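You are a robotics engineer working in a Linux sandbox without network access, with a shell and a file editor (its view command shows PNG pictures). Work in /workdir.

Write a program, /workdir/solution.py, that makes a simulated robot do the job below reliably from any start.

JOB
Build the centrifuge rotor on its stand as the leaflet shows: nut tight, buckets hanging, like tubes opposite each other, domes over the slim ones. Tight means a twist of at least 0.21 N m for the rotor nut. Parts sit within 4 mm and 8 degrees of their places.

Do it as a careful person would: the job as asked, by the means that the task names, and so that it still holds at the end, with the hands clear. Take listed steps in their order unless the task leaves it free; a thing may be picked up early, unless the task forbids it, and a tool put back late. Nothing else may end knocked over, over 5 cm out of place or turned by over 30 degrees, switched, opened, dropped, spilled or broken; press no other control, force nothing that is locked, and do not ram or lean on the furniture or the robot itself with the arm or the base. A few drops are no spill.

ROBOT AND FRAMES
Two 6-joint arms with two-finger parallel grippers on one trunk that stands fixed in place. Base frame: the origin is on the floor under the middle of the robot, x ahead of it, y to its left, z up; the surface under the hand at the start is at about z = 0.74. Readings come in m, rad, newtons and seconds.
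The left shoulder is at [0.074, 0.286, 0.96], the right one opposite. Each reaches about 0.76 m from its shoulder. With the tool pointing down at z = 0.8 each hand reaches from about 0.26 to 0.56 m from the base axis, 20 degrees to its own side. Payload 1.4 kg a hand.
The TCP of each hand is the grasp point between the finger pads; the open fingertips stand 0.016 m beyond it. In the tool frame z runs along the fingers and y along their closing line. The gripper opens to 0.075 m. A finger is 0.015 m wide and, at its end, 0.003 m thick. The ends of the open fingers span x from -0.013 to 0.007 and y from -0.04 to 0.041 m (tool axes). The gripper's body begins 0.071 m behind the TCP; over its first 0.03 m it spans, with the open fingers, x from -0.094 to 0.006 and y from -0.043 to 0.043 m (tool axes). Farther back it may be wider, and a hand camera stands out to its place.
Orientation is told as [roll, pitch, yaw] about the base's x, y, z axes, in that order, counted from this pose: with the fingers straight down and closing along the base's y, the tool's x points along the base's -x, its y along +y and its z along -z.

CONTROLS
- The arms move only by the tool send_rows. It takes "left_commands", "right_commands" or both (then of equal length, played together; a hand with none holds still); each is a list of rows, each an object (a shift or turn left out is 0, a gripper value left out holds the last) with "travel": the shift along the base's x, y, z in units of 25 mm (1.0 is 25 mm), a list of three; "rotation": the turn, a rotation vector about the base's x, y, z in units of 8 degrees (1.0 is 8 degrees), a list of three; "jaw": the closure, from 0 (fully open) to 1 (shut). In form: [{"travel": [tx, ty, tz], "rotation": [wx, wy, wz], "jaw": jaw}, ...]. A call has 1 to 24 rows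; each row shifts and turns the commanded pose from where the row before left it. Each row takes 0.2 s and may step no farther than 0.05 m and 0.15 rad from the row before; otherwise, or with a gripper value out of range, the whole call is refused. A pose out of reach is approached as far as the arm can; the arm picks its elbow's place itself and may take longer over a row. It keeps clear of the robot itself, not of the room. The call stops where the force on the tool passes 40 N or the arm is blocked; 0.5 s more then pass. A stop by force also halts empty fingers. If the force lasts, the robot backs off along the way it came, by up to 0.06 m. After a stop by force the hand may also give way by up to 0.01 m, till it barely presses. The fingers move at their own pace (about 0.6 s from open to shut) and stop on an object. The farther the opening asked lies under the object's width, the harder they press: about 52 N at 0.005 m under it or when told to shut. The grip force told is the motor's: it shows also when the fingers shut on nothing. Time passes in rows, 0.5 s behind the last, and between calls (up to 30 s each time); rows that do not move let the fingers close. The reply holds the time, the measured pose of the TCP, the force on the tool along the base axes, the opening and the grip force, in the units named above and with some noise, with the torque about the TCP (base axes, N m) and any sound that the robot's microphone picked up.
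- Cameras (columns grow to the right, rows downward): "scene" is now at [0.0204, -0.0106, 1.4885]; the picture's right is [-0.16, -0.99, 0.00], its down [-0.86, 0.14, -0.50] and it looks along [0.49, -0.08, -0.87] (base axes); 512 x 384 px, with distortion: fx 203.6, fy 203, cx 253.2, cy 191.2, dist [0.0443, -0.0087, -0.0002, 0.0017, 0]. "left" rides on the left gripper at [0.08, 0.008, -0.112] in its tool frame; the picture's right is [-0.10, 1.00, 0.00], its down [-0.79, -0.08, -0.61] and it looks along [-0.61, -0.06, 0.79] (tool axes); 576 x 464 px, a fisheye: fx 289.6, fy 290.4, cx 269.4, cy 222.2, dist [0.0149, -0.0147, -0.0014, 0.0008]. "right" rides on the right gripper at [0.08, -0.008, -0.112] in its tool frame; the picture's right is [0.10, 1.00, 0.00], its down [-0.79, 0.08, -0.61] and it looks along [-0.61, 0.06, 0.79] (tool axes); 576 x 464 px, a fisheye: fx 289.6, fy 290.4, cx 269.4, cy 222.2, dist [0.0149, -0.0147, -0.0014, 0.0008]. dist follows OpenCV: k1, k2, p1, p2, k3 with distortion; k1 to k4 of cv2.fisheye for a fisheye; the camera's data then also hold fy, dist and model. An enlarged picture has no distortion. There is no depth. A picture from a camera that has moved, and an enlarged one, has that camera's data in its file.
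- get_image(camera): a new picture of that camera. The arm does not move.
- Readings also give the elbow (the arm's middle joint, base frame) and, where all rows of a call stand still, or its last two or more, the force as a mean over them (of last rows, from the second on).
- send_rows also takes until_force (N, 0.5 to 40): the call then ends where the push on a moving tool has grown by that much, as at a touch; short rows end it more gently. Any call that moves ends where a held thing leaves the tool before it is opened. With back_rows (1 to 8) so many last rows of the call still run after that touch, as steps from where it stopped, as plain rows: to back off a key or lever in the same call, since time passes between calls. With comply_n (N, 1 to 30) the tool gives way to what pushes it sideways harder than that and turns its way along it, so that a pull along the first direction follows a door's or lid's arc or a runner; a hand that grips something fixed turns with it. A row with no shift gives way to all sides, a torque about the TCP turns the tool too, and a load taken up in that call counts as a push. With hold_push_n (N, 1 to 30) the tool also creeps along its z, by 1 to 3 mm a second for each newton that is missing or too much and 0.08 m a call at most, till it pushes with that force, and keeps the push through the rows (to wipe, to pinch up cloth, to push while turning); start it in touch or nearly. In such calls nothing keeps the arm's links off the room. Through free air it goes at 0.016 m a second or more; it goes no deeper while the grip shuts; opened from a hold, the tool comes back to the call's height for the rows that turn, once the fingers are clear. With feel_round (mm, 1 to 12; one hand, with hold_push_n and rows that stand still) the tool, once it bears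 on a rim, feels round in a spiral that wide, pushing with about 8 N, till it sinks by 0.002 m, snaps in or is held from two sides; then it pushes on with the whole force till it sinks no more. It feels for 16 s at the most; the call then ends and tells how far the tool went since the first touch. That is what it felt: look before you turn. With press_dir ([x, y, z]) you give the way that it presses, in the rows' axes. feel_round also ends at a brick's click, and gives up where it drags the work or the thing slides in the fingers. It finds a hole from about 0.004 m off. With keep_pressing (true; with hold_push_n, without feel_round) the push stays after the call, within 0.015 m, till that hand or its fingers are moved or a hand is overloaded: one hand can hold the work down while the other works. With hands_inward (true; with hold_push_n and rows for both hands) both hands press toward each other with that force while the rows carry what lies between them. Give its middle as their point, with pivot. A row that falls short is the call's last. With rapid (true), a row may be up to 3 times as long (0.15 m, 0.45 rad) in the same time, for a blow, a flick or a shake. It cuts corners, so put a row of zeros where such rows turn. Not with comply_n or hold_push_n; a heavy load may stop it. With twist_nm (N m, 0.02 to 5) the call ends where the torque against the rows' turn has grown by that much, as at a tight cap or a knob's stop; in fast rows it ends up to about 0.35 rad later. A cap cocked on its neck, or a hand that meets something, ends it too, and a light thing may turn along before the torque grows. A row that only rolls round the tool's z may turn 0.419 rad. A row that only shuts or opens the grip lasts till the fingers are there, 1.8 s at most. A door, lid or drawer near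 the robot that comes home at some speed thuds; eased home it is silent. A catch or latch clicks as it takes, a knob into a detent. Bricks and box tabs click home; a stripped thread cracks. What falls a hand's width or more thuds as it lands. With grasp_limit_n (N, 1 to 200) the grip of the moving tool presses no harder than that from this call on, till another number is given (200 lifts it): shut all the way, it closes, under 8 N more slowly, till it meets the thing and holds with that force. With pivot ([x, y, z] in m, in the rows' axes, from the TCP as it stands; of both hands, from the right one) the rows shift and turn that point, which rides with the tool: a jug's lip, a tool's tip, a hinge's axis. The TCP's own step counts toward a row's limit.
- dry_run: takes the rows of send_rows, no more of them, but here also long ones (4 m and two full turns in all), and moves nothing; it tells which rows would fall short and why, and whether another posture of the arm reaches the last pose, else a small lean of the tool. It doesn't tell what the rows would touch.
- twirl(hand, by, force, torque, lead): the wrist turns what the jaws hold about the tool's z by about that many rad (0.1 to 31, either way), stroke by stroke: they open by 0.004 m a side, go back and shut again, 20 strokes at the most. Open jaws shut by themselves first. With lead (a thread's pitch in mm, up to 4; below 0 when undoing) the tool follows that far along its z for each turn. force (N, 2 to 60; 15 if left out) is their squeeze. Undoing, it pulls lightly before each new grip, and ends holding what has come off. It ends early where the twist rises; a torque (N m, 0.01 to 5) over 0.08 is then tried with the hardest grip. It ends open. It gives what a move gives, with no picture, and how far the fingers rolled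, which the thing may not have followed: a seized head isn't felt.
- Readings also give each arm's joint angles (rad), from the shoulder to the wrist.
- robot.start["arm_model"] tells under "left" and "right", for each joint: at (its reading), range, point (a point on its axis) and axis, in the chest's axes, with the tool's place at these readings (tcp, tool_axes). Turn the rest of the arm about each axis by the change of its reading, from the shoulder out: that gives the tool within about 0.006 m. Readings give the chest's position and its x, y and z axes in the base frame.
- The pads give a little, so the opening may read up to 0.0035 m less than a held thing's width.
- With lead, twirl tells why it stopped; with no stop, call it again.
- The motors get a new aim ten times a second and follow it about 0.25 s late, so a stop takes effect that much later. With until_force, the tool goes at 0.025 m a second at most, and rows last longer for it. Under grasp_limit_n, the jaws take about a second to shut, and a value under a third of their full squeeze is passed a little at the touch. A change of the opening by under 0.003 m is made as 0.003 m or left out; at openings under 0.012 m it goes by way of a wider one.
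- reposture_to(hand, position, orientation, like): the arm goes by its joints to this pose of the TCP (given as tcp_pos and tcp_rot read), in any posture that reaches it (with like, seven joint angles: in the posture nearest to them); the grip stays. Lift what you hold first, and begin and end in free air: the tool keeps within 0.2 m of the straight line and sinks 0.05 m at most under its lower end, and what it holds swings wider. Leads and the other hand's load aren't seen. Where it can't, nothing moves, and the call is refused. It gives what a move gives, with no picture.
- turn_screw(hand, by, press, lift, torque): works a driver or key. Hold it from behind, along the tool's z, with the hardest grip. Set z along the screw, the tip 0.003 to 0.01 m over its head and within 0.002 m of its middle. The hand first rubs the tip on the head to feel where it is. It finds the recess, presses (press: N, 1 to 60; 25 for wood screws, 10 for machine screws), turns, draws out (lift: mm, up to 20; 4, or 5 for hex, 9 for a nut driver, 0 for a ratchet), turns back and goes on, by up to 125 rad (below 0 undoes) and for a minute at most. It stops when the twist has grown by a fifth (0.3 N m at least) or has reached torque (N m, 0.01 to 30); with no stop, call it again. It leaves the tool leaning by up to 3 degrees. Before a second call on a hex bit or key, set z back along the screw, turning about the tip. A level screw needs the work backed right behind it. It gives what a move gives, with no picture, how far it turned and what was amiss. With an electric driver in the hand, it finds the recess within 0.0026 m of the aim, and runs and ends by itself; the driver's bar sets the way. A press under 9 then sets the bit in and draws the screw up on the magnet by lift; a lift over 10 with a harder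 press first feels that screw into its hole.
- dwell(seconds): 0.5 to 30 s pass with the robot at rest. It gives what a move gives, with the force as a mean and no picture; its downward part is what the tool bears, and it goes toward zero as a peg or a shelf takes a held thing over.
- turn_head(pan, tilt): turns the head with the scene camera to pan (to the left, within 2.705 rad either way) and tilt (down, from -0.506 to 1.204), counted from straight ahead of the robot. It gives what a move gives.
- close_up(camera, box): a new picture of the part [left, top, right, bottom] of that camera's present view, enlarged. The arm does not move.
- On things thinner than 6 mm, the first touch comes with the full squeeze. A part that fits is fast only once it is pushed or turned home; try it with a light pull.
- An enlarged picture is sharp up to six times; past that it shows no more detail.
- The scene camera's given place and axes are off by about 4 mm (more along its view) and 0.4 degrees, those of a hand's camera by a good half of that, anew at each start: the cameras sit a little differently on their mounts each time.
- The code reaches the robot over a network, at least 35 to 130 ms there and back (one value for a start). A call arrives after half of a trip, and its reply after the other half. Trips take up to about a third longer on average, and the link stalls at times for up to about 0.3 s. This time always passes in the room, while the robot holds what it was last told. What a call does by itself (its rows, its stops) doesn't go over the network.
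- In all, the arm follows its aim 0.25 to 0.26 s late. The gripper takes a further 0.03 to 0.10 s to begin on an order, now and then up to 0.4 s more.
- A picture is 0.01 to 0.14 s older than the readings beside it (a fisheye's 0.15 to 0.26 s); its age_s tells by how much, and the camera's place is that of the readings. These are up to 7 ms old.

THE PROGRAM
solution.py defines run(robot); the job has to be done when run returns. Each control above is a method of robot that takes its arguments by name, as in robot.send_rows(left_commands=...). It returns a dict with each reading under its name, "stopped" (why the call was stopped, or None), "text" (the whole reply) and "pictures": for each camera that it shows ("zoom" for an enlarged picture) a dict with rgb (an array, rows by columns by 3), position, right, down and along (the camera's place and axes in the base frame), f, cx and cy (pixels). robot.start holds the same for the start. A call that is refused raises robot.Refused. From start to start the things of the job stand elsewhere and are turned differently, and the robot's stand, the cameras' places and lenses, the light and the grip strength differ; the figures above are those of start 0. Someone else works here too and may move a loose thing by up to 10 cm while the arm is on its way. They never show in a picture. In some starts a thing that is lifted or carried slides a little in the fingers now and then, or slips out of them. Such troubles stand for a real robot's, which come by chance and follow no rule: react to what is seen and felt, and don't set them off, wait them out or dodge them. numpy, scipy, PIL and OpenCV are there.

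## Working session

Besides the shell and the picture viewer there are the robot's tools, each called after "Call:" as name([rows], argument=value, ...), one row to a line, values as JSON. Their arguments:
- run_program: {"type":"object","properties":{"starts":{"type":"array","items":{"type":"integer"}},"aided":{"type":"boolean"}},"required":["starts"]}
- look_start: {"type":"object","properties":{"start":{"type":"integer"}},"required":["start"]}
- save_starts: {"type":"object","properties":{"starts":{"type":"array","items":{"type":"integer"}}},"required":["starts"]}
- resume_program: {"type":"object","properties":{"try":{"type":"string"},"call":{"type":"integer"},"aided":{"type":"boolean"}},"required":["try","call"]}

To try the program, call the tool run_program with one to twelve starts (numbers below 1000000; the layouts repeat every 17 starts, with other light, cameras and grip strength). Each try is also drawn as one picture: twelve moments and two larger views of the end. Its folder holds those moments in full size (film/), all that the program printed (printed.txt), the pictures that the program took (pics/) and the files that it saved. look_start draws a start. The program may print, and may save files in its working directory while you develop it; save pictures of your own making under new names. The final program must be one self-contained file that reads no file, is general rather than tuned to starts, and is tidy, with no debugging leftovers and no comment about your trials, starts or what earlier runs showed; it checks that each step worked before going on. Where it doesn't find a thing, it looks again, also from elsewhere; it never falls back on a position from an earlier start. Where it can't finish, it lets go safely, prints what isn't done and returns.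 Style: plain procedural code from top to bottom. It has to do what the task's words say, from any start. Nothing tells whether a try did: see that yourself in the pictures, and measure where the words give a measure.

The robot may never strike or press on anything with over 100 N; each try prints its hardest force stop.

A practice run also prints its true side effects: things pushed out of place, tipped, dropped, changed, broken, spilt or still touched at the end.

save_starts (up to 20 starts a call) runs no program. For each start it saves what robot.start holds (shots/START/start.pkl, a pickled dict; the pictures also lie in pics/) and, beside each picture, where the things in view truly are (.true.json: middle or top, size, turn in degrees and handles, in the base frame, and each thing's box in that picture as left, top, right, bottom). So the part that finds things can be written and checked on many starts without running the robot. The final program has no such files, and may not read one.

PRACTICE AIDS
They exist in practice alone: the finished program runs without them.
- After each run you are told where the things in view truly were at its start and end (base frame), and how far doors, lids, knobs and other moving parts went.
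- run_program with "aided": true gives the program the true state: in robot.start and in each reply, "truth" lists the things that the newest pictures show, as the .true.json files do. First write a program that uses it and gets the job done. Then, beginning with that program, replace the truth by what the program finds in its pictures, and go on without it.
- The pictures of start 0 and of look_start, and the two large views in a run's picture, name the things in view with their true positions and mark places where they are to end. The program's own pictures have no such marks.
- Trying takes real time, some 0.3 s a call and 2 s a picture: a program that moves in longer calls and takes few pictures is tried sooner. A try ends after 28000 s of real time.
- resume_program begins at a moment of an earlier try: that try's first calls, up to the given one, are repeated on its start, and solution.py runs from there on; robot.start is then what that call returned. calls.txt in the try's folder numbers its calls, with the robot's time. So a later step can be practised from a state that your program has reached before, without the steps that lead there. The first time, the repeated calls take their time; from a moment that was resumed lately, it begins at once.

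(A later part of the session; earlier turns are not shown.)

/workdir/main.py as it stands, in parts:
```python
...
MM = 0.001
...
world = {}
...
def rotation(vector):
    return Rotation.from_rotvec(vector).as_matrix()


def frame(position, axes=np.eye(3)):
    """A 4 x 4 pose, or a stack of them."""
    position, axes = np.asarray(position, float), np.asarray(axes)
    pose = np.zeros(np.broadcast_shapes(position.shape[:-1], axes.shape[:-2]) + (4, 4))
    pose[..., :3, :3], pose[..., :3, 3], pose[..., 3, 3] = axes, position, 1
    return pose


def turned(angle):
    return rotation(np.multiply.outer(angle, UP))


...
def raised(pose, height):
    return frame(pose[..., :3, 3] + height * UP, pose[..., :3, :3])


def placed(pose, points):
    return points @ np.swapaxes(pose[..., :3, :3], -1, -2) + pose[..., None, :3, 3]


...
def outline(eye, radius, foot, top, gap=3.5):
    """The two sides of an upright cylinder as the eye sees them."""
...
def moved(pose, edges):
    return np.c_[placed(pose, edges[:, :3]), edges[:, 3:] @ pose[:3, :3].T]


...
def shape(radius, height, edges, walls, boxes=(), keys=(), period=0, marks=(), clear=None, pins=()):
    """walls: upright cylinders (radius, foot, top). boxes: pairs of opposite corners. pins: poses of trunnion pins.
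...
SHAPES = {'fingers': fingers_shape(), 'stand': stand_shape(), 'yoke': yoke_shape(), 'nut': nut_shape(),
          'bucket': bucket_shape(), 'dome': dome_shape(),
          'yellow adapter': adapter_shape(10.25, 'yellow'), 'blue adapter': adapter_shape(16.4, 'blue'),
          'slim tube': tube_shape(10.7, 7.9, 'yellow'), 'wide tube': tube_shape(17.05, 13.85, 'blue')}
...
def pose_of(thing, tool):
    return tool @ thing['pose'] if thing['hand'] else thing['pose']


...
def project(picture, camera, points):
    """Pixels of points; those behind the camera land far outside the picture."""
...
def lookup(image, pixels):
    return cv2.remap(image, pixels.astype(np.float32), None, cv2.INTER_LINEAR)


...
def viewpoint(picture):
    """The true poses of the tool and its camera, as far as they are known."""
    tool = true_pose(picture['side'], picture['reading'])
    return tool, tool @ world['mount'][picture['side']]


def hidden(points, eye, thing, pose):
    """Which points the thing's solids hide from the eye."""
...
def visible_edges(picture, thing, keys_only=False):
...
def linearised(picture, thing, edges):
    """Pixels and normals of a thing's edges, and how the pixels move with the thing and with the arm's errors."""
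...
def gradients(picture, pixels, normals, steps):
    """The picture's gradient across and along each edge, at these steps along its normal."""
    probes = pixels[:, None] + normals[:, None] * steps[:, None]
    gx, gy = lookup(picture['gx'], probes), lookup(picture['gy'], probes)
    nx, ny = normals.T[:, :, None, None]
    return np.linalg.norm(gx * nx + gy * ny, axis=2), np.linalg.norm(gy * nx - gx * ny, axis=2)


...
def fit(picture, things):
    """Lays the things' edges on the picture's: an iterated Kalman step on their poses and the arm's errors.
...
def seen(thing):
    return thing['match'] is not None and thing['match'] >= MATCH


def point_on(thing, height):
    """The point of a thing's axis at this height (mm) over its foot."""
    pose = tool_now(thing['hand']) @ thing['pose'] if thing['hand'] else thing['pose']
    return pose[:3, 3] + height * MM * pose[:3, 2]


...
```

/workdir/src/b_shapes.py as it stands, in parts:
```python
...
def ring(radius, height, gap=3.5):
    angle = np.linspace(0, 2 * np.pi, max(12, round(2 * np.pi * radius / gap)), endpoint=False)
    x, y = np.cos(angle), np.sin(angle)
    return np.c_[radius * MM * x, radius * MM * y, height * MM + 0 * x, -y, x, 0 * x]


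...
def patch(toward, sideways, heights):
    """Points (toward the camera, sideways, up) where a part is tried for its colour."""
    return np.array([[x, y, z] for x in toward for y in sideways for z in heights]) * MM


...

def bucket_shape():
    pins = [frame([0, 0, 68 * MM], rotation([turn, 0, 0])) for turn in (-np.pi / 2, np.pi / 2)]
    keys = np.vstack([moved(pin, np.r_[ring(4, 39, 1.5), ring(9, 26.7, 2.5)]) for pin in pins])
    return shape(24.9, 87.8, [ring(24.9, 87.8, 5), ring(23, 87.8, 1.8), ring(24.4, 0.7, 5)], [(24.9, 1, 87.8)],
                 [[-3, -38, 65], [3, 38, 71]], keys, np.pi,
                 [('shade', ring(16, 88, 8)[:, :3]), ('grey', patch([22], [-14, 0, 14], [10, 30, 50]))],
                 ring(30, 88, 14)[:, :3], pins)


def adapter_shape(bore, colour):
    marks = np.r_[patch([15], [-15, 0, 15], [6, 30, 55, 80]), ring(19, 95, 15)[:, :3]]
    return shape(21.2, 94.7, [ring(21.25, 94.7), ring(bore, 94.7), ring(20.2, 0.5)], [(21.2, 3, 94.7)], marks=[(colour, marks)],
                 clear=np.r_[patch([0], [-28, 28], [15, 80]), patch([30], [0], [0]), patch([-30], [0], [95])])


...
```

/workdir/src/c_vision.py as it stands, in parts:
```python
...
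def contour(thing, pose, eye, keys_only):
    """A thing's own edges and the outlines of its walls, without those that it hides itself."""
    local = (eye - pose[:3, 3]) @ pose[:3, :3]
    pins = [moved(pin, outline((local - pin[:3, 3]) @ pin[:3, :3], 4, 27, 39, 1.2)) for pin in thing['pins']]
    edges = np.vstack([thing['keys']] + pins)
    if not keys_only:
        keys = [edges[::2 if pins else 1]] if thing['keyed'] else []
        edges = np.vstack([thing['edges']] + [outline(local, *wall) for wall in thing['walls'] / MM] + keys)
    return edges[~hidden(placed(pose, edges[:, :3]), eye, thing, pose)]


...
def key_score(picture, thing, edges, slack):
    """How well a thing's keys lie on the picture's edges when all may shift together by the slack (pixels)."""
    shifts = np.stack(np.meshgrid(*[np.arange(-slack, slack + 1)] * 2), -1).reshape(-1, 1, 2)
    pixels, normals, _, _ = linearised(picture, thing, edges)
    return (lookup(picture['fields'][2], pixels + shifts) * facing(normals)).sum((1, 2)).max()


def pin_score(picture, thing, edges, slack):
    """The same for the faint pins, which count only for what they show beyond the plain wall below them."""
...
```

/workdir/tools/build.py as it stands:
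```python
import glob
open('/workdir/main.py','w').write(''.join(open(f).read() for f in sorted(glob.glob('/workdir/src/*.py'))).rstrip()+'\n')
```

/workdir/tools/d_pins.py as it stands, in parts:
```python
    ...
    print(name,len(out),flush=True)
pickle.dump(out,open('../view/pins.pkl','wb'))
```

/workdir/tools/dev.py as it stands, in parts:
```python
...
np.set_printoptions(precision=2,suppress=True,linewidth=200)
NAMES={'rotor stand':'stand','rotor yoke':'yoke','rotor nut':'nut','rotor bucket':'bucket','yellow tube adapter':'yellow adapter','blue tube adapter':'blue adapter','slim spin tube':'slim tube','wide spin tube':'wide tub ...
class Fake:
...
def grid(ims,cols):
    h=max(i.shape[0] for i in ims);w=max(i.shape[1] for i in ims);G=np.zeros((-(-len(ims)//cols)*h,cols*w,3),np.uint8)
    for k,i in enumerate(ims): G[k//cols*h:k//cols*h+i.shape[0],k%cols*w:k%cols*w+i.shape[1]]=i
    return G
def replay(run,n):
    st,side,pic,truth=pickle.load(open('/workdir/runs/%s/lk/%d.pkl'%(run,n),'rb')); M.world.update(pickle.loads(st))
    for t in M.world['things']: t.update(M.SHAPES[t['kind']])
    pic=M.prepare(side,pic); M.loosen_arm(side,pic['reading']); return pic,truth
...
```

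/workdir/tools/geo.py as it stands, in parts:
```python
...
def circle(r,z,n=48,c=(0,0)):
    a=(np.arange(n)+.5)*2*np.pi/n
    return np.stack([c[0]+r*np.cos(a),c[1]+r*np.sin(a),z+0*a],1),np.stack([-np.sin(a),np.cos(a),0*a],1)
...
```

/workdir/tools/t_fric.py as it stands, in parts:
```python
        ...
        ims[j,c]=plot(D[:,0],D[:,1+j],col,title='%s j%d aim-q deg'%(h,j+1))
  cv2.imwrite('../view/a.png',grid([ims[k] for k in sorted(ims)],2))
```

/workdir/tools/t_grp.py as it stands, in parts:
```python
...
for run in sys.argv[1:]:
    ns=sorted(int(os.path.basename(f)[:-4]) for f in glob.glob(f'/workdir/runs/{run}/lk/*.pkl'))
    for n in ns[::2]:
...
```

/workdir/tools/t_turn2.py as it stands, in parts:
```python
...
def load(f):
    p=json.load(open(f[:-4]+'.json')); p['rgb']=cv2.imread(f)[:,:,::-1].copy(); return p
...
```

```bash
cd /workdir/tools && cat > v_pins.py <<'EOF'
from dev import *
D=pickle.load(open('../view/pins.pkl','rb'))
H=[d for d in D if d['held']]
pick=[];seen=set()
for d in H:
    k=(d['run'],d['slot'].start)
    if k not in seen: seen.add(k); pick.append(d)
pick.sort(key=lambda d:abs(d['az']))
ims=[]
for d in pick[::4][:12]+[q for q in pick if abs(q['err'])>0.07]:
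    pic,_=replay(d['run'],d['n']); M.fit(pic,M.world['things'])
    t=[t for t in M.world['things'] if t['slot']==d['slot']][0]
    t['pose']=t['pose']@M.frame([0,0,0],M.turned(-d['err']))
    e=M.visible_edges(pic,t,True); u=M.linearised(pic,t,e)[0]
    tool,cam=M.viewpoint(pic); c=M.project(pic,cam,M.point_on(t,70))
    x0,y0=int(c[0]-130),int(c[1]-55); sc=1.5*1
    im=np.clip((pic['rgb'][:,:,::-1]/255.)**0.75*255,0,255).astype(np.uint8)
    im=cv2.copyMakeBorder(im,200,200,200,200,0)[y0+200:y0+200+120,x0+200:x0+200+260]; sc=2
    im=cv2.resize(im,None,fx=sc,fy=sc,interpolation=cv2.INTER_CUBIC)
    for q in u: cv2.circle(im,tuple(np.round(((q-[x0,y0]+.5)*sc-.5)*16).astype(int)),10,(0,255,0),-1,cv2.LINE_AA,4)
    cv2.putText(im,'%s az%d el%d'%(d['run'],d['az'],d['el']),(2,12),0,.4,(0,255,255))
    ims.append(im)
cv2.imwrite('../view/a.png',grid(ims,3))
EOF
python v_pins.py
```

```text
(no output)
```

View /workdir/view/a.png

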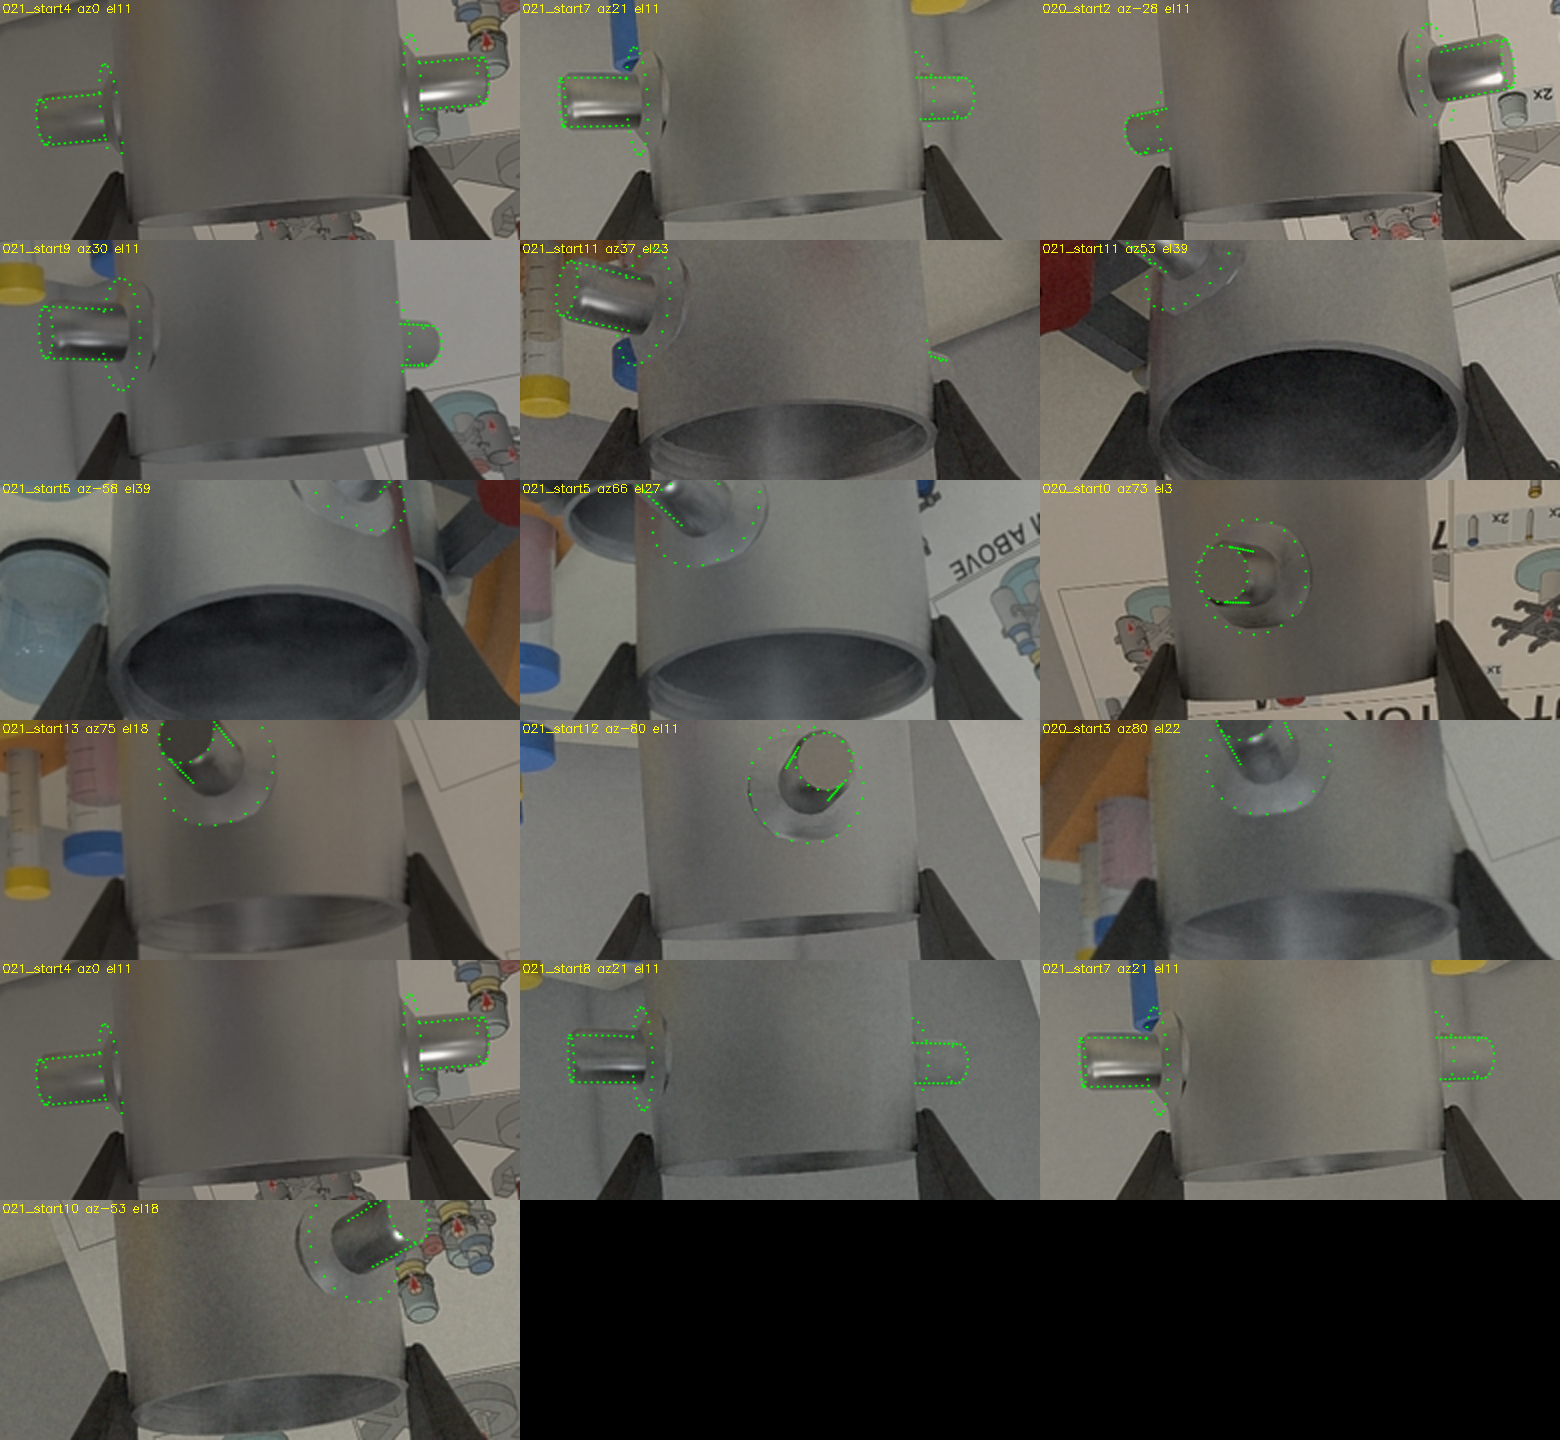

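```bash
cd /workdir/tools && cat > c_pins.py <<'EOF'
from dev import *
D=pickle.load(open('../view/pins.pkl','rb'))
pick=[];cnt={}
for d in D:
    k=(d['run'],d['slot'].start,d['held'])
    if d['res']>2.2 and abs(d['err'])<0.2 and cnt.get(k,0)<(1 if d['held'] else 2): cnt[k]=cnt.get(k,0)+1; pick.append(d)
print(len(pick))
R=np.arange(2.5,10.6,.25);Y=np.arange(22,41,.25)
S=np.zeros((len(R),len(Y)));N=S.copy()+1e-9
Z=np.arange(66,70.1,.25);RR=np.arange(3,5,.1);S2=np.zeros((len(RR),len(Z)));N2=1e-9
def resp(pic,t,e):
    tool,cam=M.viewpoint(pic); P=M.pose_of(t,tool)
    u,n,_,_=M.linearised(pic,t,e)
    ok=(~M.hidden(M.placed(P,e[:,:3]),cam[:3,3],dict(t,boxes=np.zeros((0,2,3))),P))
    out=np.zeros(len(e))
    for a in range(0,len(e),20000):
        s=slice(a,a+20000)
        ok[s]&=M.lookup(pic['free'],u[None,s])[0]>.9
        ac,al=M.gradients(pic,u[s],n[s],np.zeros(1)); v=(ac-1.5*al)[:,0].clip(0); out[s]=v/(v+.015)
    return out*ok,ok
for d in pick:
    pic,_=replay(d['run'],d['n']); M.fit(pic,M.world['things'])
    t=[t for t in M.world['things'] if t['slot']==d['slot']][0]
    if abs(d['err'])>0.04: t['pose']=t['pose']@M.frame([0,0,0],M.turned(-d['err']))
    tool,cam=M.viewpoint(pic); P=M.pose_of(t,tool); local=(cam[:3,3]-P[:3,3])@P[:3,:3]
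    a=np.linspace(0,2*np.pi,24,endpoint=False);x,y=np.cos(a),np.sin(a)
    rr,yy=np.meshgrid(R,Y,indexing='ij');rr=rr.reshape(-1,1);yy=yy.reshape(-1,1)
    E=np.stack([rr*x*1e-3,rr*y*1e-3,yy*1e-3+0*x,-y+0*rr,x+0*rr,0*rr*x],-1).reshape(-1,6)
    for pin in t['pins']:
        if ((local-pin[:3,3])@pin[:3,:3])[2]>0.04:
            v,ok=resp(pic,t,M.moved(pin,E)); S+=v.reshape(len(R),len(Y),-1).sum(2); N+=ok.reshape(len(R),len(Y),-1).sum(2)
        for j,z in enumerate(Z):
            p=M.raised(pin,(z-68)*1e-3)
            es=[M.moved(p,M.outline((local-p[:3,3])@p[:3,:3],r,28,38,1.5)) for r in RR]
            if min(map(len,es))==0: continue
            v,ok=resp(pic,t,np.vstack(es)); S2[:,j]+=v.reshape(len(RR),-1).sum(1)
S/=N
im=cv2.applyColorMap(cv2.resize((S/S.max()*255).astype(np.uint8),None,fx=14,fy=14,interpolation=0),cv2.COLORMAP_JET)
for j in range(0,len(Y),4): cv2.putText(im,'%g'%Y[j],(j*14,12),0,.4,(255,255,255))
for j in range(2,len(R),4): cv2.putText(im,'%g'%R[j],(0,j*14+11),0,.4,(255,255,255))
cv2.imwrite('../view/a.png',im)
from scipy.ndimage import maximum_filter
for i,j in zip(*np.nonzero((maximum_filter(S,5)==S)&(S>.4*S.max()))): print('ring',R[i],Y[j],round(S[i,j],3))
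i,j=np.unravel_index(S2.argmax(),S2.shape); print('side',RR[i],Z[j]); print(S2[:,j]/S2.max(),S2[i]/S2.max())
EOF
time python c_pins.py
```

```text
163
ring 2.75 24.25 0.267
ring 3.75 24.25 0.268
ring 4.0 39.0 0.536
ring 4.75 27.0 0.398
ring 8.75 23.0 0.445
side 4.600000000000001 67.75
[0.57 0.57 0.56 0.56 0.58 0.6  0.64 0.69 0.74 0.79 0.83 0.88 0.93 0.97 0.99 1.   1.   1.   0.99 0.96] [0.43 0.46 0.54 0.68 0.79 0.93 0.99 1.   0.97 0.88 0.79 0.66 0.57 0.51 0.48 0.46 0.44]
real	0m42.233s
user	1m13.913s
sys	0m0.255s
```

View /workdir/view/a.png

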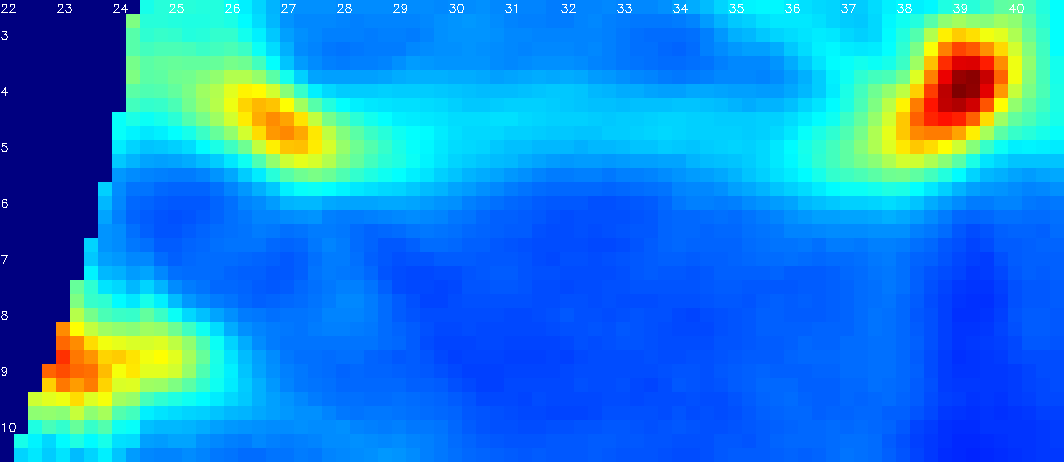

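```bash
cd /workdir/tools && cat > c_all.py <<'EOF'
from dev import *
import glob,os,re,random
random.seed(1)
files=[(os.path.basename(r),int(os.path.basename(f)[:-4])) for r in glob.glob('../runs/021_start*') for f in glob.glob(r+'/lk/*.pkl')]
random.shuffle(files)
K=['bucket','dome','yellow adapter','blue adapter','slim tube','wide tube']
G={}
for k in K:
    s=M.SHAPES[k]; R=np.arange(s['radius']*1e3-(13 if k[0] in'yd' else 8),s['radius']*1e3+2.6,.33); H=s['height']*1e3
    Z=np.r_[np.arange(-3,13,.33),np.arange(H-14,H+3,.33)]
    for held in(0,1): G[k,held]=[R,Z,np.zeros((len(R),len(Z))),np.zeros((len(R),len(Z)))+1e-9,0]
for run,n in files:
    pic,_=replay(run,n)
    if pic['f']<330: continue
    M.fit(pic,M.world['things']); tool,cam=M.viewpoint(pic)
    for t in M.world['things'][2:]:
        if t['kind'] in K and M.seen(t) and not t['mounted'] and t['hand'] in(None,pic['side']):
            P=M.pose_of(t,tool); g=G[t['kind'],int(bool(t['hand']))]
            if pic['f']/np.linalg.norm(M.point_on(t,900*t['height'])-cam[:3,3])<2200 or g[4]>=40: continue
            R,Z=g[:2]; g[4]+=1
            loc=(cam[:3,3]-P[:3,3])@P[:3,:3]; a0=np.arctan2(loc[1],loc[0])
            a=a0+np.linspace(-1,1,11);x,y=np.cos(a),np.sin(a)
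            rr,zz=np.meshgrid(R,Z,indexing='ij');rr=rr.reshape(-1,1);zz=zz.reshape(-1,1)
            for sg in(1,-1):
                e=np.stack([sg*rr*x*1e-3,sg*rr*y*1e-3,zz*1e-3+0*x,-y+0*rr,x+0*rr,0*rr*x],-1).reshape(-1,6)
                u,nn,_,_=M.linearised(pic,t,e); v=np.zeros(len(e)); ok=np.ones(len(e),bool) if sg>0 else e[:,2]>t['height']-.004
                for b in range(0,len(e),20000):
                    s=slice(b,b+20000); ok[s]&=M.lookup(pic['free'],u[None,s])[0]>.9
                    ac,al=M.gradients(pic,u[s],nn[s],np.zeros(1)); w=(ac-1.5*al)[:,0].clip(0); v[s]=w/(w+.03)
                g[2]+=(v*ok).reshape(len(R),len(Z),-1).sum(2); g[3]+=ok.reshape(len(R),len(Z),-1).sum(2)
    if all(g[4]>=40 for g in G.values()): break
ims=[]
for (k,held),(R,Z,S,N,c) in G.items():
    S=S/N; sc=6
    im=cv2.applyColorMap(cv2.resize((S/.75*255).clip(0,255).astype(np.uint8),None,fx=sc,fy=sc,interpolation=0),cv2.COLORMAP_JET)
    for j in range(0,len(Z),6): cv2.putText(im,'%.0f'%Z[j],(j*sc-2,10),0,.35,(255,255,255))
    for j in range(6,len(R),6): cv2.putText(im,'%.1f'%R[j],(0,j*sc+6),0,.35,(255,255,255))
    e=M.SHAPES[k]['edges']
    for r,z in {(round(np.hypot(*p[:2])*1e3,2),round(p[2]*1e3,2)) for p in e}:
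        cv2.drawMarker(im,(int((np.interp(z,Z,np.arange(len(Z)))+.5)*sc),int((np.interp(r,R,np.arange(len(R)))+.5)*sc)),(255,255,255),0,9,1)
    cv2.putText(im,'%s held%d n%d'%(k,held,c),(200,im.shape[0]-4),0,.45,(255,255,255)); ims.append(im)
cv2.imwrite('../view/a.png',grid(ims,2))
EOF
time python c_all.py
```

```text
real	2m9.116s
user	4m8.830s
sys	0m1.593s
```

View /workdir/view/a.png

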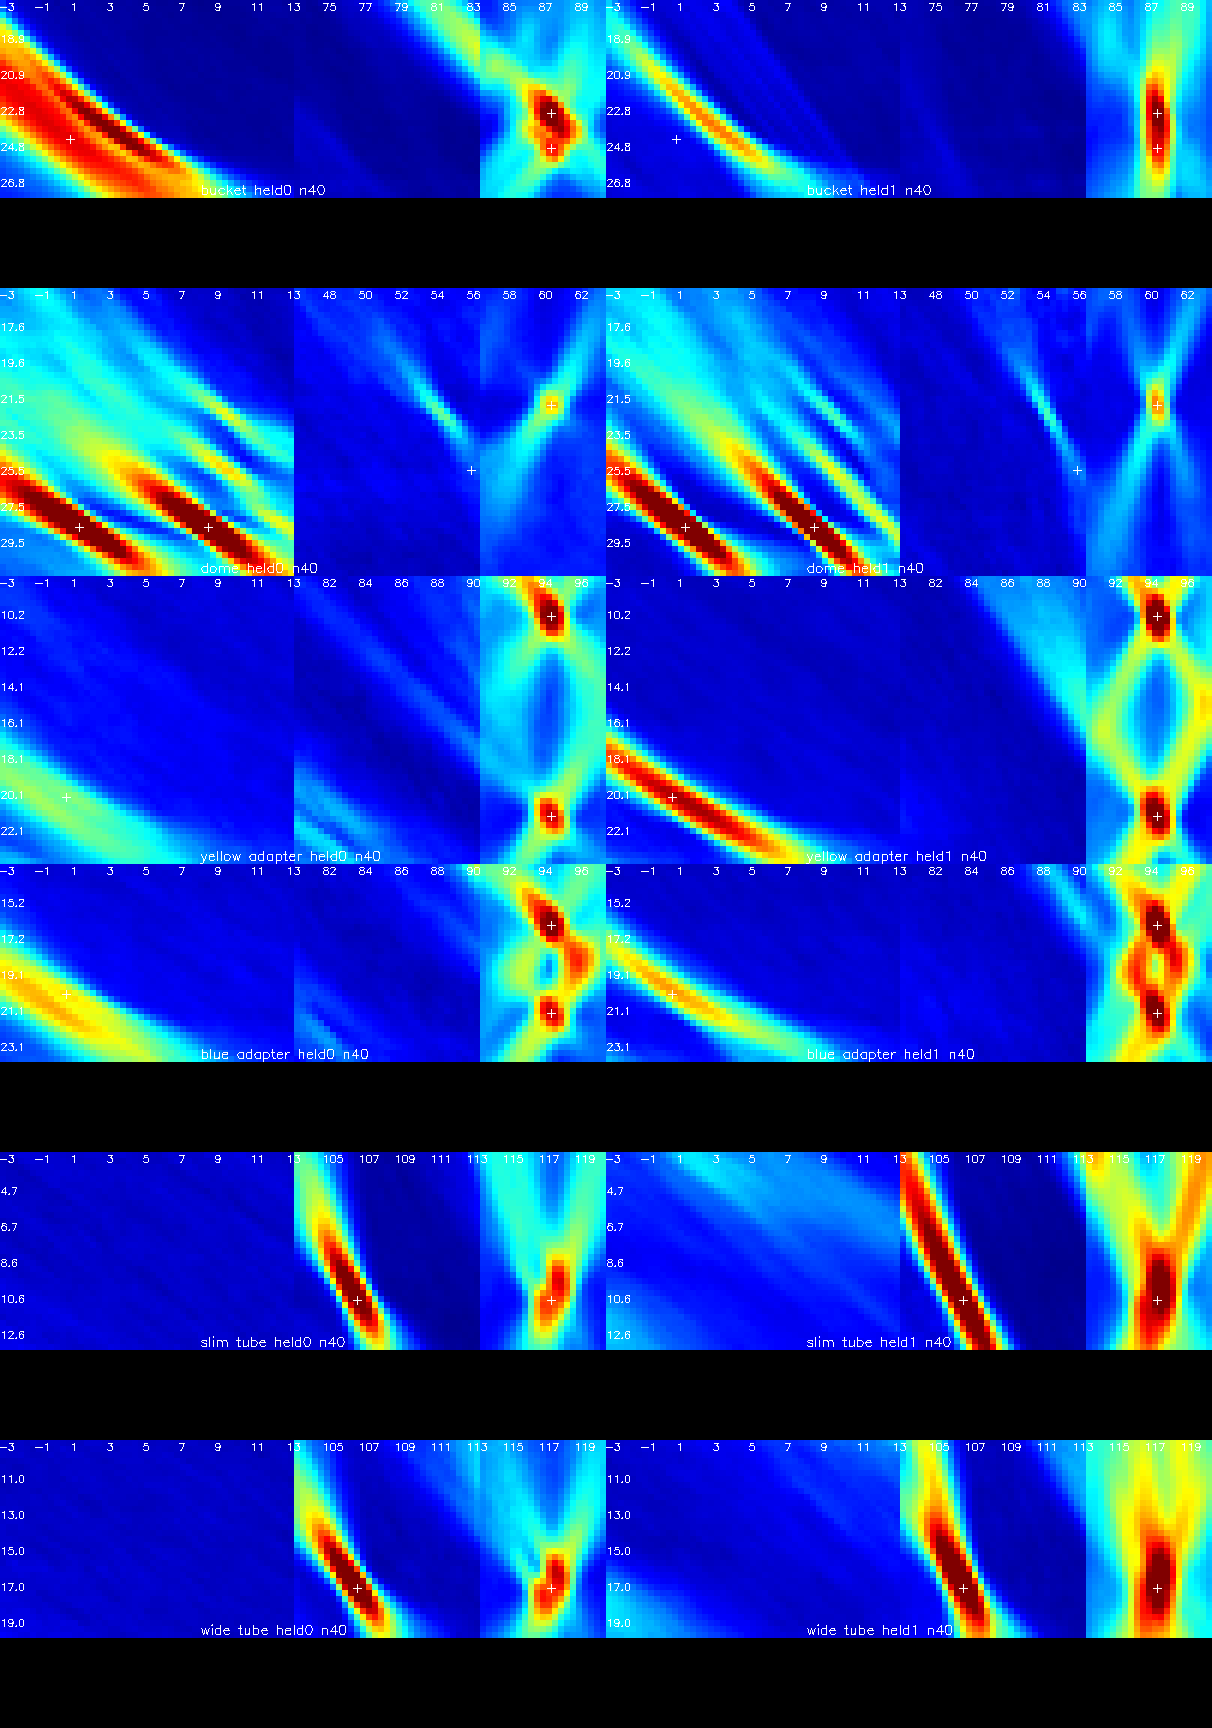

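```bash
cd /workdir && python - <<'EOF'
import re
p='src/b_shapes.py'; s=open(p).read()
old=s[s.index("def bucket_shape():"):s.index("def adapter_shape")]
new='''def bucket_shape():
    pins = [frame([0, 0, 67.75 * MM], rotation([turn, 0, 0])) for turn in (-np.pi / 2, np.pi / 2)]
    keys = np.vstack([moved(pin, np.r_[ring(4, 39, 1.3), ring(4.6, 26.9, 1.8), ring(8.8, 24.7, 3)]) for pin in pins])
    return shape(24.9, 87.8, [ring(24.9, 87.8, 5), ring(23, 87.8, 1.8), ring(23.7, 3.3, 3)], [(24.9, 6, 87.8), (22, 0, 6)],
                 [[-3.7, -38.5, 64], [3.7, 38.5, 71.5]], keys, np.pi,
                 [('shade', ring(16, 88, 8)[:, :3]), ('grey', patch([22], [-14, 0, 14], [10, 30, 50]))],
                 ring(30, 88, 14)[:, :3], pins)


'''
s=s.replace(old,new); open(p,'w').write(s)
p='src/c_vision.py'; s=open(p).read()
s=s.replace("@ pin[:3, :3], 4, 27, 39, 1.2))","@ pin[:3, :3], 4.55, 27, 38.5, 1.2))"); open(p,'w').write(s)
EOF
python tools/build.py; cd tools; cat > t_inhand.py <<'EOF'
from dev import *
D=pickle.load(open('../view/pins.pkl','rb'))
pick=[];cnt={}
for d in D:
    k=(d['run'],d['slot'].start)
    if d['held'] and cnt.get(k,0)<2: cnt[k]=cnt.get(k,0)+1; pick.append(d)
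A=np.arange(-24,24.1,1.5)
def sc_a(pic,t,e,slack,thr=.01):
    u,n,_,_=M.linearised(pic,t,e); ac,al=M.gradients(pic,u,n,np.arange(-slack,slack+.1)); v=(ac-1.5*al).max(1).clip(0); return (v/(v+thr)).sum()
res=[]
for d in pick:
    pic,_=replay(d['run'],d['n'])
    t=[t for t in M.world['things'] if t['slot']==d['slot']][0]
    y0=t['pose'].copy()
    t['keyed']=False; M.fit(pic,M.world['things']); t['keyed']=True
    tool,cam=M.viewpoint(pic)
    import re
    P0=t['pose']
    C=[]
    for a in A:
        tr=dict(t,pose=P0@M.frame([0,0,0],M.turned(np.radians(a)-d['err'])))
        e=M.visible_edges(pic,tr,True); q=np.sqrt(len(e))
        C.append([M.pin_score(pic,tr,e,1)/q,M.pin_score(pic,tr,e,0)/q,M.key_score(pic,tr,e,1)/q,M.key_score(pic,tr,e,2)/q,sc_a(pic,tr,e,0)/q,sc_a(pic,tr,e,0,.03)/q])
    C=np.array(C); err=A[C.argmax(0)]; res.append(err)
    marg=[c[abs(A-e)>5].max()/c.max() for c,e in zip(C.T,err)]
    if abs(err).max()>2.9 or max(marg)>0.9: print(d['run'],d['n'],'az%d el%d was%.0f'%(d['az'],d['el'],np.degrees(d['err'])),err,np.round(marg,2),t['match'])
res=np.array(res); print(len(res),res.mean(0),res.std(0),abs(res).max(0))
EOF
time python t_inhand.py
```

```text
020_start0 385 az-81 el14 was-0 [-3.  -3.  -1.5 -3.  -3.  -3. ] [0.21 0.21 0.18 0.19 0.51 0.44] 0.9324324324324325
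020_start2 361 az-28 el11 was-0 [4.5 3.  3.  3.  3.  3. ] [0.61 0.44 0.42 0.5  0.63 0.55] 0.8835616438356164
020_start2 364 az-28 el11 was0 [3.  0.  1.5 1.5 0.  0. ] [0.28 0.49 0.46 0.54 0.56 0.48] 0.8620689655172413
021_start10 262 az-53 el18 was-9 [3. 0. 0. 0. 0. 0.] [0.46 0.21 0.2  0.21 0.45 0.37] 0.8716216216216216
021_start12 260 az-80 el11 was-2 [1.5 3.  3.  1.5 3.  3. ] [0.03 0.13 0.14 0.15 0.32 0.25] 0.9324324324324325
021_start12 290 az-83 el30 was1 [3. 3. 3. 3. 3. 3.] [0.17 0.18 0.24 0.24 0.57 0.44] 0.8251748251748252
021_start13 229 az75 el18 was-2 [3.  1.5 3.  3.  1.5 1.5] [0.04 0.02 0.22 0.22 0.39 0.32] 0.8827586206896552
021_start13 278 az-3 el10 was-0 [ 4.5  0.  -1.5 -1.5  0.   0. ] [0.72 0.66 0.77 0.82 0.84 0.82] 0.8513513513513513
021_start13 281 az-4 el10 was-0 [ 3.   1.5 -1.5 -1.5  0.   0. ] [0.9  0.8  0.75 0.8  0.84 0.79] 0.8843537414965986
021_start13 346 az25 el34 was-1 [-3.  -3.  -1.5 -1.5 -1.5 -1.5] [0.54 0.53 0.61 0.61 0.73 0.62] 0.8705035971223022
021_start15 227 az73 el10 was0 [-3.  -3.  -3.  -1.5 -3.  -3. ] [0.41 0.32 0.25 0.26 0.47 0.39] 0.9133333333333333
021_start15 338 az-27 el7 was-3 [4.5 3.  4.5 4.5 3.  3. ] [0.57 0.44 0.49 0.53 0.61 0.61] 0.868421052631579
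021_start15 341 az-27 el7 was-2 [3.  3.  3.  4.5 1.5 1.5] [0.66 0.58 0.69 0.78 0.67 0.67] 0.782051282051282
021_start8 220 az-81 el18 was2 [-3.  -3.  -3.  -4.5 -3.  -3. ] [-0.05 -0.01  0.17  0.19  0.45  0.4 ] 0.910958904109589
021_start8 262 az21 el11 was8 [ 0.  -1.5 -3.  -3.  -1.5 -1.5] [0.87 0.61 0.58 0.75 0.74 0.69] 0.8389261744966443
021_start8 266 az21 el11 was7 [-1.5 -1.5 -1.5 -1.5 -3.  -3. ] [0.36 0.43 0.51 0.67 0.77 0.72] 0.9139072847682119
021_start9 251 az30 el11 was-0 [-3.  -1.5  0.   0.   0.   0. ] [0.69 0.4  0.31 0.49 0.49 0.4 ] 0.8698630136986302
104 [ 0.01 -0.1  -0.04 -0.01 -0.12 -0.07] [1.54 1.2  1.22 1.29 1.11 1.11] [4.5 3.  4.5 4.5 3.  3. ]
real	0m42.573s
user	1m3.881s
sys	0m0.228s
```

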